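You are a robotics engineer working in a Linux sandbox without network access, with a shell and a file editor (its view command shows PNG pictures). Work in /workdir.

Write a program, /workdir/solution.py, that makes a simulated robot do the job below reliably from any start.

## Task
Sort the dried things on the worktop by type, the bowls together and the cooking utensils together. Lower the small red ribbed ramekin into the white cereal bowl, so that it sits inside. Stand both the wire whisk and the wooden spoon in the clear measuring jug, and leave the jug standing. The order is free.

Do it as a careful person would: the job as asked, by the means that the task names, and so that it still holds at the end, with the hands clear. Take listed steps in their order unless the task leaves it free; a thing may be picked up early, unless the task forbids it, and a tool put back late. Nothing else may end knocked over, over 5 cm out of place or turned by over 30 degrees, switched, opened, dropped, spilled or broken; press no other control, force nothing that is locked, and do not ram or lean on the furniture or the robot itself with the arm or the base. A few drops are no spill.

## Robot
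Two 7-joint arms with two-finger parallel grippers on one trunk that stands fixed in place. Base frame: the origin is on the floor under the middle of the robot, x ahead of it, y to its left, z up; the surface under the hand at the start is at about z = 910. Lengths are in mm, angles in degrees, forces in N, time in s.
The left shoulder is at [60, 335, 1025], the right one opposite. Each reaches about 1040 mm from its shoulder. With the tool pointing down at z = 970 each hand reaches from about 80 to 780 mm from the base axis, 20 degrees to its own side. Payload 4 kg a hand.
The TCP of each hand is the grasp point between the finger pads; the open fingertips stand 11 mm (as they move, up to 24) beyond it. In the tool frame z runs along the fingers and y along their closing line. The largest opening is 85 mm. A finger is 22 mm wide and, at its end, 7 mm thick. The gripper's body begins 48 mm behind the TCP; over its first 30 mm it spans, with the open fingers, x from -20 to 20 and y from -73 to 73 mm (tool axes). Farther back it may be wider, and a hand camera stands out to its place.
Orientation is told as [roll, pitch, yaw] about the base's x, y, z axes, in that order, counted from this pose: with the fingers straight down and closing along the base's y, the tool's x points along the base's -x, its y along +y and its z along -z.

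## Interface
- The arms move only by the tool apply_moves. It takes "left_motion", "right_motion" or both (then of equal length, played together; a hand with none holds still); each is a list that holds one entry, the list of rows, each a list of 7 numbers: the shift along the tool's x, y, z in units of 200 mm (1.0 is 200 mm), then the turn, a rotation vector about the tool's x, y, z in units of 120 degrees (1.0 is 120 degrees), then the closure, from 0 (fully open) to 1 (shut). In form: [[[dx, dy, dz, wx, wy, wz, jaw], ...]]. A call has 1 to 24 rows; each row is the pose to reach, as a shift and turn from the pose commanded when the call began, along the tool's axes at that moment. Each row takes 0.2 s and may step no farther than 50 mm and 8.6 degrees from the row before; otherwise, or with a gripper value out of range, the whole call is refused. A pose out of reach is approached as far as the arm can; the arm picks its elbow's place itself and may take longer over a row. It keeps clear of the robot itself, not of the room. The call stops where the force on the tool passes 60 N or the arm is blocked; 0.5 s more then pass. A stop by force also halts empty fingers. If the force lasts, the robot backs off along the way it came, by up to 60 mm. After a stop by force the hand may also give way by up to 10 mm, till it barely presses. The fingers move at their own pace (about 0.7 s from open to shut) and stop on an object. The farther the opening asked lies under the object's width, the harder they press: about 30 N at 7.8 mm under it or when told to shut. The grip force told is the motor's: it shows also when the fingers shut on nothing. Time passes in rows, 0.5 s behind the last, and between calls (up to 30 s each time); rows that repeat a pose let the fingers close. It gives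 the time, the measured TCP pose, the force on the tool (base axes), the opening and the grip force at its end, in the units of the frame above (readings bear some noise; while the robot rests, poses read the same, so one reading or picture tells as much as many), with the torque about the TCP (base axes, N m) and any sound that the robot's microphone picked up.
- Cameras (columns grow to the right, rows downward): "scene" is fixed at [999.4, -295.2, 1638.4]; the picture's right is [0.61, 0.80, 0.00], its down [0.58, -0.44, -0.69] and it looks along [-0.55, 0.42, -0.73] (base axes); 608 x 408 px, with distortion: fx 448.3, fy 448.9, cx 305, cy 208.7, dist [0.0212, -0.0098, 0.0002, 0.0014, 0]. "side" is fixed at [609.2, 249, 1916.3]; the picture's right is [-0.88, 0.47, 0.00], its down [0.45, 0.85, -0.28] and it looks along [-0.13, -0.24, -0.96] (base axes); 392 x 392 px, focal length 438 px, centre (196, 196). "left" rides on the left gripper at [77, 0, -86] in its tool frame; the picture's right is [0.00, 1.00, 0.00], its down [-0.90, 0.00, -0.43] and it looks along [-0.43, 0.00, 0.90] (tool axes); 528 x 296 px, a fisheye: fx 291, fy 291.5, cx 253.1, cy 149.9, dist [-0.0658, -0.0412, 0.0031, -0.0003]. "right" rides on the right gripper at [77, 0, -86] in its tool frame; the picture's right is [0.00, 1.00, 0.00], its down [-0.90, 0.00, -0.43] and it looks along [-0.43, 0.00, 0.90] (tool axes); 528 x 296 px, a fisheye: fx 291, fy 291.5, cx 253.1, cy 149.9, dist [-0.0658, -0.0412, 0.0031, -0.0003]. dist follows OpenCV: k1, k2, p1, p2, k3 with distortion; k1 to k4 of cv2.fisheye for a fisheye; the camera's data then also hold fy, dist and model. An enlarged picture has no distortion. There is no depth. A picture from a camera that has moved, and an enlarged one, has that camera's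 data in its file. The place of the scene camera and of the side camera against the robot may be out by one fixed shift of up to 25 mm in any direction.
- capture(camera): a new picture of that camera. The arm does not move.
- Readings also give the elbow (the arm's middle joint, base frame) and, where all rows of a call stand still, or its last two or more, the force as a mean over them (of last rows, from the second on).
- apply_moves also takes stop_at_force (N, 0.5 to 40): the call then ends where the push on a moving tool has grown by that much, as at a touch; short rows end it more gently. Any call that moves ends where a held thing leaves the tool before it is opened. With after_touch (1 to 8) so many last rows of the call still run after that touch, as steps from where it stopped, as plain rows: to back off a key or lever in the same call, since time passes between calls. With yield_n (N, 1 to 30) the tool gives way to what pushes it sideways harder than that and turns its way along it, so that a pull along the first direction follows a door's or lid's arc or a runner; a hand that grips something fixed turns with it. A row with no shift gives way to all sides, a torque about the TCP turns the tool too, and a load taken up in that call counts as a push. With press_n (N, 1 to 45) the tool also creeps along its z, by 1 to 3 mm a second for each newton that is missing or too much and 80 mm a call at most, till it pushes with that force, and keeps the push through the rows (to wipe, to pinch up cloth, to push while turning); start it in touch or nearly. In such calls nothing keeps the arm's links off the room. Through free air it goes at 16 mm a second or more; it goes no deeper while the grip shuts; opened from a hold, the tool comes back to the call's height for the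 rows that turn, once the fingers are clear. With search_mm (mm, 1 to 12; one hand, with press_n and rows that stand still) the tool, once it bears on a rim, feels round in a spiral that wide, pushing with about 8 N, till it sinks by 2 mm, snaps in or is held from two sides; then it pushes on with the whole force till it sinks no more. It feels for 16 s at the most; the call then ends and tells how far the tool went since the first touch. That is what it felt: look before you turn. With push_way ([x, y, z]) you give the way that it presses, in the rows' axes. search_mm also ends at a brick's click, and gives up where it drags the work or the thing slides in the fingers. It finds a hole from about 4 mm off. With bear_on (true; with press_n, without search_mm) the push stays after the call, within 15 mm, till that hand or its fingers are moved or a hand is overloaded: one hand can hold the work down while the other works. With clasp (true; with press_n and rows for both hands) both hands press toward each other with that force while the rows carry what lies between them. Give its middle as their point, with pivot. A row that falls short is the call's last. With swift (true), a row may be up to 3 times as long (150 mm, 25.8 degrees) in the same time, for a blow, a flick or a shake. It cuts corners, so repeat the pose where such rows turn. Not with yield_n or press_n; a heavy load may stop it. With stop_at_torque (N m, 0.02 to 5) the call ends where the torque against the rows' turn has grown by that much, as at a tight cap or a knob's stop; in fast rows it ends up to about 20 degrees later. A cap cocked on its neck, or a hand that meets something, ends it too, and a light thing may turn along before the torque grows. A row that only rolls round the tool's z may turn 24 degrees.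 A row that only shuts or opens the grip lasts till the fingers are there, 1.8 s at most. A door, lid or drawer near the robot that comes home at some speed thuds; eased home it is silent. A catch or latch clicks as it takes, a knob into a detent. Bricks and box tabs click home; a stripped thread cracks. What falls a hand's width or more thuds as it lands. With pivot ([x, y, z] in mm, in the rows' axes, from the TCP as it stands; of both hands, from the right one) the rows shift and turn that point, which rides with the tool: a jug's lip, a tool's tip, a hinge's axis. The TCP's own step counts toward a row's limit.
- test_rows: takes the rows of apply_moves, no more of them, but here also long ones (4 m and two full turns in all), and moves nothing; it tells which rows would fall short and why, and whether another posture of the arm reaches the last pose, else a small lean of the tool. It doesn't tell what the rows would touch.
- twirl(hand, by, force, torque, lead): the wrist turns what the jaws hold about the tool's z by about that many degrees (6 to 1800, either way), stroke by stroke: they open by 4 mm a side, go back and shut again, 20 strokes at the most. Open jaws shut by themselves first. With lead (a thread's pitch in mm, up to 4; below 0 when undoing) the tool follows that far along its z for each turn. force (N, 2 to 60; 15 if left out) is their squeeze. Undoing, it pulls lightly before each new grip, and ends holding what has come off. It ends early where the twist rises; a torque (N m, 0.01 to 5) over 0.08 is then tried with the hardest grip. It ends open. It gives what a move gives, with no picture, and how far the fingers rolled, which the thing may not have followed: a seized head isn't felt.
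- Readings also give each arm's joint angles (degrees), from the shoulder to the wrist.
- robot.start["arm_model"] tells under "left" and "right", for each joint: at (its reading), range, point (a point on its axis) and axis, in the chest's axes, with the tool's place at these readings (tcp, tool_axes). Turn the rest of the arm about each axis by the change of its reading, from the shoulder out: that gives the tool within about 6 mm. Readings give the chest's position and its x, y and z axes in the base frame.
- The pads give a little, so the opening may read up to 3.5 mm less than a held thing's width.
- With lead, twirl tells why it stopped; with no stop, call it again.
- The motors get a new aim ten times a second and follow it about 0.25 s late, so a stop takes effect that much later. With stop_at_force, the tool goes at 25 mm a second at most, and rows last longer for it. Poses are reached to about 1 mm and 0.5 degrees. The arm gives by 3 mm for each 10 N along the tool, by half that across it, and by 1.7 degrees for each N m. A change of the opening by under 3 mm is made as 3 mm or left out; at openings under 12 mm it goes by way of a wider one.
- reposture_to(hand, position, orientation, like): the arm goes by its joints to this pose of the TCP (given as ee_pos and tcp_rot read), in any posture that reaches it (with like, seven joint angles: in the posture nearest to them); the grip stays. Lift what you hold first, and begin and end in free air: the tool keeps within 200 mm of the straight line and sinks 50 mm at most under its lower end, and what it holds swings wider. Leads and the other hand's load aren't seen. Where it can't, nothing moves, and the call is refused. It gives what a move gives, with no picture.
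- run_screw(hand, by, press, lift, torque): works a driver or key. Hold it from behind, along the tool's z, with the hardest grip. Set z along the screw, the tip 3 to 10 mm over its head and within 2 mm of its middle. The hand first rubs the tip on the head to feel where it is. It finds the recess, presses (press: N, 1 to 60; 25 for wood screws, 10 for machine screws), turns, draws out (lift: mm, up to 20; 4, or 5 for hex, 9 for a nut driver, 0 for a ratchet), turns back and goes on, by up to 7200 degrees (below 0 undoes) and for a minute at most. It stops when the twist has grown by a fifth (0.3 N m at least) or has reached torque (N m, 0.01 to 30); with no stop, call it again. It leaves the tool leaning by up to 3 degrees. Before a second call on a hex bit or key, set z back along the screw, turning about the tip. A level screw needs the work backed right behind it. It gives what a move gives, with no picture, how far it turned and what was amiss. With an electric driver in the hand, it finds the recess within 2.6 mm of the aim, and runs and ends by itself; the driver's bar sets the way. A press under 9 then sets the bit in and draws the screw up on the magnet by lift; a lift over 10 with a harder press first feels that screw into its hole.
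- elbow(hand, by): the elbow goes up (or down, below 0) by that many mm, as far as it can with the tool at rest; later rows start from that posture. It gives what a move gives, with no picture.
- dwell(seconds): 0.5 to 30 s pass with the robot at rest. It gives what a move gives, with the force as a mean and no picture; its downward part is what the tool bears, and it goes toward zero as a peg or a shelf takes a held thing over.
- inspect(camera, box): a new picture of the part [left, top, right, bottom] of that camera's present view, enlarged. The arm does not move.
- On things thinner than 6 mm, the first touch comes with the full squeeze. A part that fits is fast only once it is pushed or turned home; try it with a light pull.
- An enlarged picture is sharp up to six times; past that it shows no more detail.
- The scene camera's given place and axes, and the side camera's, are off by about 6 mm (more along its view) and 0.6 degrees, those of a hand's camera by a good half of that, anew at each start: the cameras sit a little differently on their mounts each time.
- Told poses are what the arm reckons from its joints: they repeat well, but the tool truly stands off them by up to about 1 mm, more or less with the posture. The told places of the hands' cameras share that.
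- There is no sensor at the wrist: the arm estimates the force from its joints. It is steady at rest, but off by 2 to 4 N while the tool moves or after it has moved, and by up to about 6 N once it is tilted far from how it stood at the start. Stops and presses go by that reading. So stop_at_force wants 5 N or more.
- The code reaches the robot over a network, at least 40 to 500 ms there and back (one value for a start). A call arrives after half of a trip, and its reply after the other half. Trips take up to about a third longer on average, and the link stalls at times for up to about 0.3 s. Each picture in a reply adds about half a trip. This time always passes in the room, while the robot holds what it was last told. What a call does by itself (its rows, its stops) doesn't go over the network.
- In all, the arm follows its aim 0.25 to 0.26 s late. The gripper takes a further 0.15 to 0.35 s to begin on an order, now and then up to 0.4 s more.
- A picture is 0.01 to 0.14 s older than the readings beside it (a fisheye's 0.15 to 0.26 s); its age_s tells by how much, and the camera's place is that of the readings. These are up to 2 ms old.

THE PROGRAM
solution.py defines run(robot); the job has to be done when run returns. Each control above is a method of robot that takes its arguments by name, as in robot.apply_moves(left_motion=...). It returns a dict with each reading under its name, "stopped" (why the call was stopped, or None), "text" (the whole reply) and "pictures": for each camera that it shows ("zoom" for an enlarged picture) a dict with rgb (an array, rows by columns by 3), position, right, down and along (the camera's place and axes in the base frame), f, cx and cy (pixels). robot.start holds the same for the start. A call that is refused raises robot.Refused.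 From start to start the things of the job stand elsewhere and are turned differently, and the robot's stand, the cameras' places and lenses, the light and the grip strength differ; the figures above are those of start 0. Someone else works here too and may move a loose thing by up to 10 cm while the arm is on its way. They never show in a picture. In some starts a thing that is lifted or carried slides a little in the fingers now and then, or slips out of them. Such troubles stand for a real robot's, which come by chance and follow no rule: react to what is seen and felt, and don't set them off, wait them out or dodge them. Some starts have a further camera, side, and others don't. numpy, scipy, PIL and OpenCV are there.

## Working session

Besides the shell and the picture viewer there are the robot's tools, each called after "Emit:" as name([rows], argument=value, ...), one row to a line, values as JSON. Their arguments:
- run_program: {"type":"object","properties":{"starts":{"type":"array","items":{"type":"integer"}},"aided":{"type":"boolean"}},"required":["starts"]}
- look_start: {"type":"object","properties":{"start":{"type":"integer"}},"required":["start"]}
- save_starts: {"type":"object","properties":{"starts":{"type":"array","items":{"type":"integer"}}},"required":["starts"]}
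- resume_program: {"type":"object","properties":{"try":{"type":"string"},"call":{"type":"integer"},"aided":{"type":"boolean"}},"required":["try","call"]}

Start 0 reads:
time: 0.0
left_ee_pos: [399.8, 226.6, 1169.7]
left_tcp_rot: [0.0, -0.1, 0.0]
left_force: [0.0, 0.0, 0.0]
left_torque: [0.0, 0.0, 0.0]
left_opening: 85.2
left_grip_force: 0.1
left_joint angles: [4.8, 6.3, -13.8, 77.3, 1.5, 96.5, 161.6]
left_elbow: [105.1, 332.0, 1443.0]
right_ee_pos: [365.5, -88.8, 1169.1]
right_tcp_rot: [0.0, 0.0, 0.0]
right_force: [0.0, 0.0, 0.0]
right_torque: [0.0, 0.0, 0.0]
right_opening: 85.2
right_grip_force: 0.1
right_joint angles: [34.9, 10.8, -4.1, 71.9, 0.8, 97.3, 141.1]
right_elbow: [127.0, -290.0, 1437.9]
chest position: [-0.1, 0.1, 1024.7]
chest axes: [[1.0, -0.0002, 0.0], [0.0002, 1.0, 0.0], [0.0, 0.0, 1.0]]
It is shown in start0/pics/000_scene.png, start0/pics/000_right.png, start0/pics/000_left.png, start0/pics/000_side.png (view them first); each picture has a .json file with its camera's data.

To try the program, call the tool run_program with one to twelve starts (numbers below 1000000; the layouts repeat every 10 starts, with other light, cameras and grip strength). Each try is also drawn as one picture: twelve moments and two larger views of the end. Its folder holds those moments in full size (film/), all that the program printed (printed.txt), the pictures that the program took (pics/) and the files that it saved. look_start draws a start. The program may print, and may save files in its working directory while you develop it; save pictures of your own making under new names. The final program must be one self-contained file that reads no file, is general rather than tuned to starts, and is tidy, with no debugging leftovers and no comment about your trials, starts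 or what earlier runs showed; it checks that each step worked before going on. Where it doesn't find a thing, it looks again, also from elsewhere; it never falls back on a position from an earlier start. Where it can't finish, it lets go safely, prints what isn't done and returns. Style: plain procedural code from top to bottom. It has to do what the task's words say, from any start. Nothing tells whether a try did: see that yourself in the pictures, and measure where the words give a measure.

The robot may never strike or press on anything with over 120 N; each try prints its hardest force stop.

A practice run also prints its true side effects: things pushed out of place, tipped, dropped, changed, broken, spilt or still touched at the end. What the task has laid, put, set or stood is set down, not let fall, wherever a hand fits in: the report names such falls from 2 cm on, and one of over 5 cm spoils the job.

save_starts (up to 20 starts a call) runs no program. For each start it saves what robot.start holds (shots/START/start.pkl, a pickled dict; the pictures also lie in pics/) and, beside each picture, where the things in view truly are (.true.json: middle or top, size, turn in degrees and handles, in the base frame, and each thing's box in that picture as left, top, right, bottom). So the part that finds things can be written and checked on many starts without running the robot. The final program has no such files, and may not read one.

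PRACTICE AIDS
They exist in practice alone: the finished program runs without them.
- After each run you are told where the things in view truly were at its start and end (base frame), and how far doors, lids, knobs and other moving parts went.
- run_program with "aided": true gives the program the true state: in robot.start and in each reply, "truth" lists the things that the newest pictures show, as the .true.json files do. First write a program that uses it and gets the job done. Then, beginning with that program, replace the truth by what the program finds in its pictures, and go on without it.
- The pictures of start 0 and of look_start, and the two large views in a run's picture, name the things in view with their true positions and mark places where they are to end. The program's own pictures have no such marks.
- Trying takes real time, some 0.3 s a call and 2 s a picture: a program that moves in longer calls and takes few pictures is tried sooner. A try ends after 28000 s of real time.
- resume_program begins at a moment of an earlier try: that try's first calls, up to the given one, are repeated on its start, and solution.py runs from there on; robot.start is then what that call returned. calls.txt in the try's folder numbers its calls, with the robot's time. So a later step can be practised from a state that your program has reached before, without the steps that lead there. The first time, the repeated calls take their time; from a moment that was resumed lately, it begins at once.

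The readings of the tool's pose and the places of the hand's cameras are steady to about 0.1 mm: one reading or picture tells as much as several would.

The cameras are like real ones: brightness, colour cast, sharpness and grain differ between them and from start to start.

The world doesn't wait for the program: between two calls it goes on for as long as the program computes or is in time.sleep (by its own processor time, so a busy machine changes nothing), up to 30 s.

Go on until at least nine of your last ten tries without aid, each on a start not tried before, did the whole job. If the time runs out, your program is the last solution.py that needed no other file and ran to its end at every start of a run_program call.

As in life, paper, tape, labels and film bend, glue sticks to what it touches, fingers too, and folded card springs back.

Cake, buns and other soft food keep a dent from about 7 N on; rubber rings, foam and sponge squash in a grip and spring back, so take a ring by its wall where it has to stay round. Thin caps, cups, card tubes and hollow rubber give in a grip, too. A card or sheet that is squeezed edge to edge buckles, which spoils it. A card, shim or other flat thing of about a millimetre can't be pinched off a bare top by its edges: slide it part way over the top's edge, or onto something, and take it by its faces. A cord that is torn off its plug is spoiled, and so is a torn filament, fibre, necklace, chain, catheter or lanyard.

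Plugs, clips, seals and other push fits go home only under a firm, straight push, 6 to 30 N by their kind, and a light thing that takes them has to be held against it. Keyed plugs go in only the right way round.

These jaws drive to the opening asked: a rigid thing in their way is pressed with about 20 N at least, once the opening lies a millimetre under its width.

```bash
cd /workdir; ls -laR . | head -50; cat start0/pics/*.json; nproc; free -g; python3 -V; python3 -c "import cv2, scipy, numpy; print(cv2.__version__, scipy.__version__, numpy.__version__)"; pip list 2>/dev/null
```

```text
.:
total 16
drwxr-xr-x  4 agent agent 4096 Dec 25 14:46 .
drwxr-xr-x 22 root  root  4096 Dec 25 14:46 ..
drwxr-xr-x  2 agent agent 4096 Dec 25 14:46 pics
drwxr-xr-x  3 agent agent 4096 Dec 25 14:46 start0

./pics:
total 8
drwxr-xr-x 2 agent agent 4096 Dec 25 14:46 .
drwxr-xr-x 4 agent agent 4096 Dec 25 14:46 ..

./start0:
total 12
drwxr-xr-x 3 agent agent 4096 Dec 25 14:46 .
drwxr-xr-x 4 agent agent 4096 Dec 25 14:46 ..
drwxr-xr-x 2 agent agent 4096 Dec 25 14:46 pics

./start0/pics:
total 1196
drwxr-xr-x 2 agent agent   4096 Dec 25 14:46 .
drwxr-xr-x 3 agent agent   4096 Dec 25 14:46 ..
-rw-r--r-- 1 agent agent    272 Jan  1  1970 000_left.json
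-rw-r--r-- 1 agent agent 248088 Jan  1  1970 000_left.png
-rw-r--r-- 1 agent agent    269 Jan  1  1970 000_right.json
-rw-r--r-- 1 agent agent 235827 Jan  1  1970 000_right.png
-rw-r--r-- 1 agent agent    274 Jan  1  1970 000_scene.json
-rw-r--r-- 1 agent agent 391178 Jan  1  1970 000_scene.png
-rw-r--r-- 1 agent agent    195 Jan  1  1970 000_side.json
-rw-r--r-- 1 agent agent 318099 Jan  1  1970 000_side.png
{"position": [322.7, 226.8, 1256.6], "right": [0.0005, 1.0, 0.0002], "down": [0.9019, -0.0005, 0.4321], "along": [0.4321, -0.0001, -0.9019], "f": 291.0, "cx": 253.1, "cy": 149.9, "fy": 291.5, "dist": [-0.0658, -0.0412, 0.0031, -0.0003], "model": "fisheye", "age_s": 0.206}{"position": [288.3, -89.6, 1254.1], "right": [0.0013, 1.0, 0.0], "down": [0.9023, -0.0011, 0.4312], "along": [0.4312, -0.0005, -0.9023], "f": 291.0, "cx": 253.1, "cy": 149.9, "fy": 291.5, "dist": [-0.0658, -0.0412, 0.0031, -0.0003], "model": "fisheye", "age_s": 0.166}{"position": [999.4, -295.2, 1638.4], "right": [0.6057, 0.7957, 0.0], "down": [0.5773, -0.4394, -0.6882], "along": [-0.5476, 0.4168, -0.7256], "f": 448.3, "cx": 305.0, "cy": 208.7, "fy": 448.9, "dist": [0.0212, -0.0098, 0.0002, 0.0014, 0], "model": "radial", "age_s": 0.032}{"position": [609.2, 249.0, 1916.3], "right": [-0.8821, 0.4711, 0.0], "down": [0.4527, 0.8476, -0.277], "along": [-0.1305, -0.2443, -0.9609], "f": 437.6, "cx": 196.0, "cy": 196.0, "age_s": 0.053}2
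               total        used        free      shared  buff/cache   available
Mem:               3           0           3           0           0           3
Swap:              0           0           0
Python 3.13.15
4.12.0 1.16.1 2.3.5
```

View /workdir/start0/pics/000_scene.png

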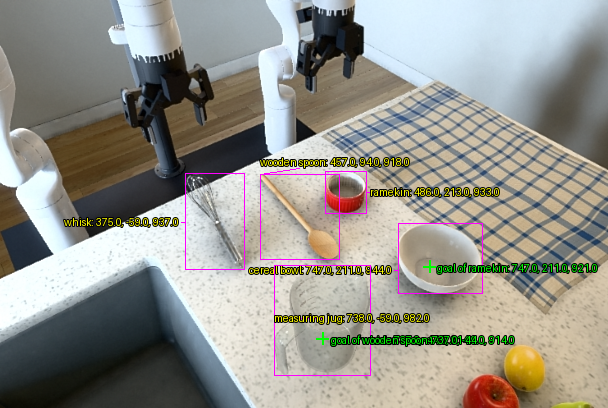

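View /workdir/start0/pics/000_right.png

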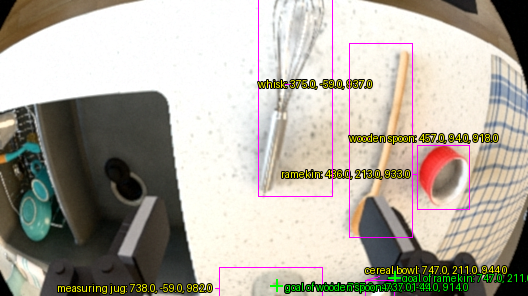

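View /workdir/start0/pics/000_left.png

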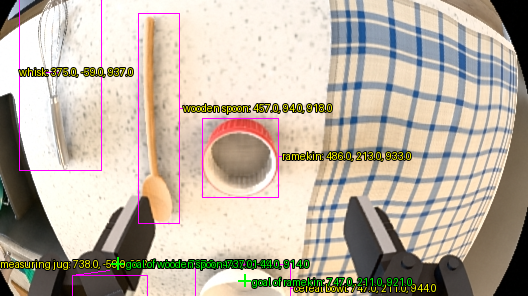

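View /workdir/start0/pics/000_side.png

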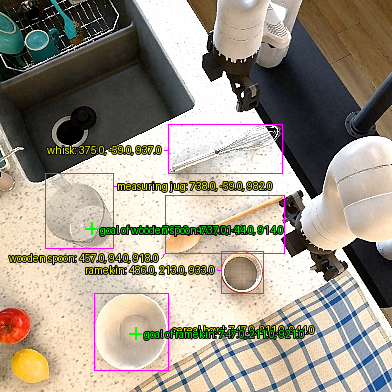

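Emit:
save_starts(starts=[0,1,2,3,4,5,6,7,8,9,10,11,12,13,14,15,16,17,18,19])

```text
shots/0: start.pkl, pics/000_scene.true.json, pics/000_right.true.json, pics/000_left.true.json, pics/000_side.true.json
shots/1: start.pkl, pics/000_scene.true.json, pics/000_right.true.json, pics/000_left.true.json, pics/000_side.true.json
shots/2: start.pkl, pics/000_scene.true.json, pics/000_right.true.json, pics/000_left.true.json, pics/000_side.true.json
shots/3: start.pkl, pics/000_scene.true.json, pics/000_right.true.json, pics/000_left.true.json, pics/000_side.true.json
shots/4: start.pkl, pics/000_scene.true.json, pics/000_right.true.json, pics/000_left.true.json, pics/000_side.true.json
shots/5: start.pkl, pics/000_scene.true.json, pics/000_right.true.json, pics/000_left.true.json, pics/000_side.true.json
shots/6: start.pkl, pics/000_scene.true.json, pics/000_right.true.json, pics/000_left.true.json, pics/000_side.true.json
shots/7: start.pkl, pics/000_scene.true.json, pics/000_right.true.json, pics/000_left.true.json, pics/000_side.true.json
shots/8: start.pkl, pics/000_scene.true.json, pics/000_right.true.json, pics/000_left.true.json, pics/000_side.true.json
shots/9: start.pkl, pics/000_scene.true.json, pics/000_right.true.json, pics/000_left.true.json, pics/000_side.true.json
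shots/10: start.pkl, pics/000_scene.true.json, pics/000_right.true.json, pics/000_left.true.json, pics/000_side.true.json
shots/11: start.pkl, pics/000_scene.true.json, pics/000_right.true.json, pics/000_left.true.json, pics/000_side.true.json
shots/12: start.pkl, pics/000_scene.true.json, pics/000_right.true.json, pics/000_left.true.json, pics/000_side.true.json
shots/13: start.pkl, pics/000_scene.true.json, pics/000_right.true.json, pics/000_left.true.json, pics/000_side.true.json
shots/14: start.pkl, pics/000_scene.true.json, pics/000_right.true.json, pics/000_left.true.json, pics/000_side.true.json
shots/15: start.pkl, pics/000_scene.true.json, pics/000_right.true.json, pics/000_left.true.json, pics/000_side.true.json
shots/16: start.pkl, pics/000_scene.true.json, pics/000_right.true.json, pics/000_left.true.json, pics/000_side.true.json
shots/17: start.pkl, pics/000_scene.true.json, pics/000_right.true.json, pics/000_left.true.json, pics/000_side.true.json
shots/18: start.pkl, pics/000_scene.true.json, pics/000_right.true.json, pics/000_left.true.json, pics/000_side.true.json
shots/19: start.pkl, pics/000_scene.true.json, pics/000_right.true.json, pics/000_left.true.json, pics/000_side.true.json
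```

```bash
cd /workdir; ls shots/0 shots/0/pics; cat shots/0/pics/000_scene.true.json; echo; python3 -c "
import pickle,numpy as np
s=pickle.load(open('shots/0/start.pkl','rb'))
for k,v in s.items():
    if k=='pictures':
        for c,p in v.items(): print(c,{a:(b if a!='rgb' else b.shape) for a,b in p.items()})
    else: print(k,v)
"
```

```text
shots/0:
pics
start.pkl

shots/0/pics:
000_left.json
000_left.png
000_left.true.json
000_right.json
000_right.png
000_right.true.json
000_scene.json
000_scene.png
000_scene.true.json
000_side.json
000_side.png
000_side.true.json
{"time_s": 0.0, "things": [{"name": "ramekin", "centre": [486.0, 213.0, 933.0], "size": [90.0, 88.0, 46.0], "yaw": -26.0, "tilt": 0, "foot_top_z": [910.0, 956.0], "box": [325, 171, 366, 213]}, {"name": "cereal bowl", "centre": [747.0, 211.0, 944.0], "size": [150.0, 148.0, 68.0], "yaw": -73.0, "tilt": 0, "foot_top_z": [910.0, 978.0], "box": [398, 223, 482, 293]}, {"name": "whisk", "centre": [375.0, -59.0, 937.0], "size": [289.0, 56.0, 53.0], "yaw": 172.0, "tilt": 0, "foot_top_z": [910.0, 963.0], "handles": [[455.0, -69.0, 924.0]], "box": [185, 173, 244, 269]}, {"name": "measuring jug", "top": [737.0, -44.0, 914.0], "size": [72.0, 72.0], "yaw": -86.0}, {"name": "wooden spoon", "centre": [457.0, 94.0, 918.0], "size": [299.0, 48.0, 16.0], "yaw": -4.0, "tilt": 0, "foot_top_z": [910.0, 926.0], "handles": [[398.0, 98.0, 916.0]], "box": [260, 174, 339, 259]}, {"name": "measuring jug", "centre": [738.0, -59.0, 982.0], "size": [173.0, 120.0, 145.0], "yaw": -86.0, "tilt": 0, "foot_top_z": [910.0, 1055.0], "handles": [[743.0, -139.0, 990.0]], "box": [274, 265, 370, 375]}]}
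stopped None
text time: 0.0
left_ee_pos: [399.8, 226.6, 1169.7]
left_tcp_rot: [0.0, -0.1, 0.0]
left_force: [0.0, 0.0, 0.0]
left_torque: [0.0, 0.0, 0.0]
left_opening: 85.2
left_grip_force: 0.1
left_joint angles: [4.8, 6.3, -13.8, 77.3, 1.5, 96.5, 161.6]
left_elbow: [105.1, 332.0, 1443.0]
right_ee_pos: [365.5, -88.8, 1169.1]
right_tcp_rot: [0.0, 0.0, 0.0]
right_force: [0.0, 0.0, 0.0]
right_torque: [0.0, 0.0, 0.0]
right_opening: 85.2
right_grip_force: 0.1
right_joint angles: [34.9, 10.8, -4.1, 71.9, 0.8, 97.3, 141.1]
right_elbow: [127.0, -290.0, 1437.9]
chest position: [-0.1, 0.1, 1024.7]
chest axes: [[1.0, -0.0002, 0.0], [0.0002, 1.0, 0.0], [0.0, 0.0, 1.0]]
time 0.0
left_ee_pos [399.8, 226.6, 1169.7]
left_tcp_rot [0.0, -0.1, 0.0]
left_force [0.0, 0.0, 0.0]
left_torque [0.0, 0.0, 0.0]
left_opening 85.2
left_grip_force 0.1
left_joint angles [4.8, 6.3, -13.8, 77.3, 1.5, 96.5, 161.6]
left_elbow [105.1, 332.0, 1443.0]
right_ee_pos [365.5, -88.8, 1169.1]
right_tcp_rot [0.0, 0.0, 0.0]
right_force [0.0, 0.0, 0.0]
right_torque [0.0, 0.0, 0.0]
right_opening 85.2
right_grip_force 0.1
right_joint angles [34.9, 10.8, -4.1, 71.9, 0.8, 97.3, 141.1]
right_elbow [127.0, -290.0, 1437.9]
chest position [-0.1, 0.1, 1024.7]
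chest axes [[1.0, -0.0002, 0.0], [0.0002, 1.0, 0.0], [0.0, 0.0, 1.0]]
scene {'position': array([ 999.4, -295.2, 1638.4]), 'right': array([0.6057, 0.7957, 0.    ]), 'down': array([ 0.5773, -0.4394, -0.6882]), 'along': array([-0.5476,  0.4168, -0.7256]), 'f': 448.3, 'cx': 305.0, 'cy': 208.7, 'fy': 448.9, 'dist': array([ 0.0212, -0.0098,  0.0002,  0.0014,  0.    ]), 'model': 'radial', 'age_s': 0.032, 'rgb': (408, 608, 3)}
right {'position': array([ 288.3,  -89.6, 1254.1]), 'right': array([0.0013, 1.    , 0.    ]), 'down': array([ 0.9023, -0.0011,  0.4312]), 'along': array([ 4.312e-01, -5.000e-04, -9.023e-01]), 'f': 291.0, 'cx': 253.1, 'cy': 149.9, 'fy': 291.5, 'dist': array([-0.0658, -0.0412,  0.0031, -0.0003]), 'model': 'fisheye', 'age_s': 0.166, 'rgb': (296, 528, 3)}
left {'position': array([ 322.7,  226.8, 1256.6]), 'right': array([5.e-04, 1.e+00, 2.e-04]), 'down': array([ 9.019e-01, -5.000e-04,  4.321e-01]), 'along': array([ 4.321e-01, -1.000e-04, -9.019e-01]), 'f': 291.0, 'cx': 253.1, 'cy': 149.9, 'fy': 291.5, 'dist': array([-0.0658, -0.0412,  0.0031, -0.0003]), 'model': 'fisheye', 'age_s': 0.206, 'rgb': (296, 528, 3)}
side {'position': array([ 609.2,  249. , 1916.3]), 'right': array([-0.8821,  0.4711,  0.    ]), 'down': array([ 0.4527,  0.8476, -0.277 ]), 'along': array([-0.1305, -0.2443, -0.9609]), 'f': 437.6, 'cx': 196.0, 'cy': 196.0, 'age_s': 0.053, 'rgb': (392, 392, 3)}
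arm_model {'left': {'at': [4.84, 6.33, -13.81, 77.28, 1.54, 96.49, 161.57], 'range': [[-175.0, 175.0], [-126.0, 126.0], [-175.0, 175.0], [2.0, 145.0], [-175.0, 175.0], [-117.0, 117.0], [-175.0, 175.0]], 'point': [[60.0, 330.0, -128.4], [60.5, 335.4, 0.0], [84.1, 339.8, 209.1], [105.2, 331.8, 418.4], [299.6, 260.4, 442.4], [399.4, 227.0, 454.5], [399.6, 226.8, 287.0]], 'axis': [[0.0, 0.0, -1.0], [0.0844, 0.9964, 0.0], [0.1098, -0.0093, 0.9939], [0.3183, 0.9476, -0.0263], [0.9427, -0.3135, 0.1144], [0.3155, 0.9489, 0.0004], [0.0014, 0.0, -1.0]], 'slides': [False, False, False, False, False, False, False], 'tcp': [399.8, 226.8, 145.0], 'tool_axes': [[-1.0, -0.0006, -0.0014], [-0.0006, 1.0, 0.0], [0.0014, 0.0, -1.0]]}, 'right': {'at': [34.94, 10.76, -4.15, 71.91, 0.81, 97.34, 141.09], 'range': [[-175.0, 175.0], [-126.0, 126.0], [-175.0, 175.0], [2.0, 145.0], [-175.0, 175.0], [-117.0, 117.0], [-175.0, 175.0]], 'point': [[60.0, -330.0, -128.4], [63.1, -334.4, 0.0], [98.9, -317.1, 206.7], [127.1, -289.7, 413.4], [284.0, -154.9, 440.2], [365.6, -88.8, 453.8], [365.6, -88.7, 286.3]], 'axis': [[0.0, 0.0, 1.0], [-0.5727, 0.8198, 0.0], [-0.1531, -0.1069, -0.9824], [-0.6294, 0.777, 0.0135], [-0.7717, -0.6229, -0.1279], [-0.6281, 0.7782, -0.0005], [-0.0005, 0.0003, 1.0]], 'slides': [False, False, False, False, False, False, False], 'tcp': [365.6, -88.7, 144.3], 'tool_axes': [[-1.0, 0.0, -0.0005], [0.0, 1.0, -0.0003], [0.0005, -0.0003, -1.0]]}}
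```

```bash
cd /workdir; mkdir -p tmp; python3 -c "
import pickle,numpy as np,cv2
ims=[]
for i in range(20):
    s=pickle.load(open(f'shots/{i}/start.pkl','rb'))
    p=s['pictures']
    print(i,list(p),[ (p[c]['rgb'].shape, round(p[c]['f'])) for c in p], p['scene']['position'], p['side']['position'] if 'side' in p else None, s['left_ee_pos'], s['right_ee_pos'], s['chest position'])
    im=cv2.resize(p['scene']['rgb'],(608,408)).copy()
    cv2.putText(im,str(i),(5,25),0,1,(255,0,0),2)
    ims.append(im)
for k in range(2):
  a=ims[k*10:k*10+10]+[ims[0]*0]*2
  cv2.imwrite(f'tmp/m{k}.png',np.vstack([np.hstack(a[r*3:r*3+3]) for r in range(4)])[...,::-1])
"
```

```text
0 ['scene', 'right', 'left', 'side'] [((408, 608, 3), 448), ((296, 528, 3), 291), ((296, 528, 3), 291), ((392, 392, 3), 438)] [ 999.4 -295.2 1638.4] [ 609.2  249.  1916.3] [399.8, 226.6, 1169.7] [365.5, -88.8, 1169.1] [-0.1, 0.1, 1024.7]
1 ['scene', 'right', 'left', 'side'] [((408, 608, 3), 553), ((296, 528, 3), 291), ((296, 528, 3), 291), ((392, 392, 3), 383)] [1166.4  652.7 1842. ] [ 727.4 -120.  1928.6] [362.7, 100.5, 1169.3] [356.1, -122.5, 1199.3] [-0.2, 0.1, 1024.7]
2 ['scene', 'right', 'left', 'side'] [((408, 608, 3), 527), ((296, 528, 3), 291), ((296, 528, 3), 291), ((392, 392, 3), 383)] [ 498.5 -604.5 1672.6] [ 787.7  -63.9 1920.4] [340.8, 160.0, 1168.4] [359.4, -110.1, 1168.9] [0.2, -0.2, 1024.9]
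3 ['scene', 'right', 'left', 'side'] [((408, 608, 3), 510), ((296, 528, 3), 291), ((296, 528, 3), 291), ((392, 392, 3), 354)] [ 573.9 -443.4 1785.4] [ 742.   151.7 1924.2] [326.8, 186.3, 1234.7] [359.9, -109.2, 1169.1] [0.2, 0.0, 1024.7]
4 ['scene', 'right', 'left', 'side'] [((408, 608, 3), 418), ((296, 528, 3), 291), ((296, 528, 3), 291), ((392, 392, 3), 458)] [ 918.3 -327.2 1771.5] [ 748.   236.5 1922.1] [349.1, 138.1, 1168.8] [362.1, -101.9, 1191.7] [0.0, 0.1, 1024.8]
5 ['scene', 'right', 'left', 'side'] [((408, 608, 3), 425), ((296, 528, 3), 291), ((296, 528, 3), 291), ((392, 392, 3), 370)] [1063.9  270.5 1647.1] [ 615.6    8.2 1927.2] [345.5, 148.8, 1169.0] [343.9, -153.0, 1202.3] [-0.1, 0.3, 1024.6]
6 ['scene', 'right', 'left', 'side'] [((408, 608, 3), 553), ((296, 528, 3), 291), ((296, 528, 3), 291), ((392, 392, 3), 409)] [ 682.6  464.6 1793. ] [ 739.5 -278.5 1900.2] [362.0, 102.1, 1169.1] [330.4, -179.9, 1226.2] [0.1, 0.1, 1024.8]
7 ['scene', 'right', 'left', 'side'] [((408, 608, 3), 500), ((296, 528, 3), 291), ((296, 528, 3), 291), ((392, 392, 3), 351)] [ 937.1  479.7 1615.2] [ 477.3  204.9 1920.6] [355.0, 124.2, 1212.3] [402.9, -221.5, 1169.2] [0.0, -0.0, 1024.8]
8 ['scene', 'right', 'left', 'side'] [((408, 608, 3), 396), ((296, 528, 3), 291), ((296, 528, 3), 291), ((392, 392, 3), 325)] [ 997.6  307.4 1692.1] [ 592.1 -266.4 1874.5] [331.5, 177.5, 1232.3] [359.9, -109.0, 1213.0] [0.2, -0.2, 1024.7]
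9 ['scene', 'right', 'left', 'side'] [((408, 608, 3), 553), ((296, 528, 3), 291), ((296, 528, 3), 291), ((392, 392, 3), 402)] [1104.5  756.2 1880.8] [ 358.5   53.3 1986.1] [391.6, 241.9, 1169.0] [360.3, -106.4, 1169.6] [-0.0, -0.0, 1024.9]
10 ['scene', 'right', 'left', 'side'] [((408, 608, 3), 404), ((296, 528, 3), 291), ((296, 528, 3), 291), ((392, 392, 3), 367)] [1051.2  227.5 1710.5] [ 407.3  -14.9 1923.8] [377.3, 262.8, 1198.3] [358.9, -112.5, 1168.5] [0.0, 0.1, 1024.8]
11 ['scene', 'right', 'left', 'side'] [((408, 608, 3), 388), ((296, 528, 3), 291), ((296, 528, 3), 291), ((392, 392, 3), 415)] [ 826.2 -449.  1761.4] [ 606.9   52.9 1965.1] [337.5, 164.7, 1192.3] [344.1, -152.3, 1212.0] [-0.0, 0.0, 1024.8]
12 ['scene', 'right', 'left', 'side'] [((408, 608, 3), 423), ((296, 528, 3), 291), ((296, 528, 3), 291), ((392, 392, 3), 360)] [1232.1 -116.9 1584.2] [ 631.8  145.4 1951. ] [343.4, 154.6, 1210.0] [362.6, -101.5, 1169.7] [0.0, 0.1, 1025.1]
13 ['scene', 'right', 'left', 'side'] [((408, 608, 3), 461), ((296, 528, 3), 291), ((296, 528, 3), 291), ((392, 392, 3), 378)] [ 965.8  511.  1678.1] [ 363.4  114.1 1941.6] [379.9, 258.4, 1169.5] [365.0, -91.6, 1210.4] [0.0, -0.1, 1024.9]
14 ['scene', 'right', 'left', 'side'] [((408, 608, 3), 405), ((296, 528, 3), 291), ((296, 528, 3), 291), ((392, 392, 3), 428)] [ 912.9 -416.3 1716.7] [ 476.7  312.  1945.9] [343.1, 154.4, 1168.7] [365.6, -89.1, 1169.1] [-0.2, 0.1, 1024.8]
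15 ['scene', 'right', 'left', 'side'] [((408, 608, 3), 454), ((296, 528, 3), 291), ((296, 528, 3), 291), ((392, 392, 3), 349)] [ 835.4  400.8 1757.6] [ 692.8 -209.7 1876.5] [332.0, 177.1, 1233.7] [354.1, -127.3, 1195.3] [-0.2, -0.1, 1024.6]
16 ['scene', 'right', 'left', 'side'] [((408, 608, 3), 371), ((296, 528, 3), 291), ((296, 528, 3), 291), ((392, 392, 3), 396)] [1052.8   -5.  1792.1] [ 414.8  -63.2 1952.6] [348.4, 141.8, 1169.6] [330.6, -179.1, 1215.2] [0.1, -0.2, 1024.8]
17 ['scene', 'right', 'left', 'side'] [((408, 608, 3), 553), ((296, 528, 3), 291), ((296, 528, 3), 291), ((392, 392, 3), 474)] [1360.9   45.8 1945.7] [ 584.6  134.5 1936.1] [359.9, 107.8, 1203.4] [400.5, -225.9, 1169.0] [-0.1, -0.0, 1024.8]
18 ['scene', 'right', 'left', 'side'] [((408, 608, 3), 429), ((296, 528, 3), 291), ((296, 528, 3), 291), ((392, 392, 3), 336)] [1168.4   31.  1588.3] [ 551.5  129.2 1918.4] [404.0, 219.4, 1169.1] [355.6, -122.3, 1194.1] [-0.0, 0.0, 1024.6]
19 ['scene', 'right', 'left', 'side'] [((408, 608, 3), 423), ((296, 528, 3), 291), ((296, 528, 3), 291), ((392, 392, 3), 447)] [ 987.3 -489.6 1559.4] [ 370.5  125.4 1984.1] [393.8, 236.6, 1168.9] [345.6, -148.2, 1198.9] [0.0, 0.2, 1024.8]
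```

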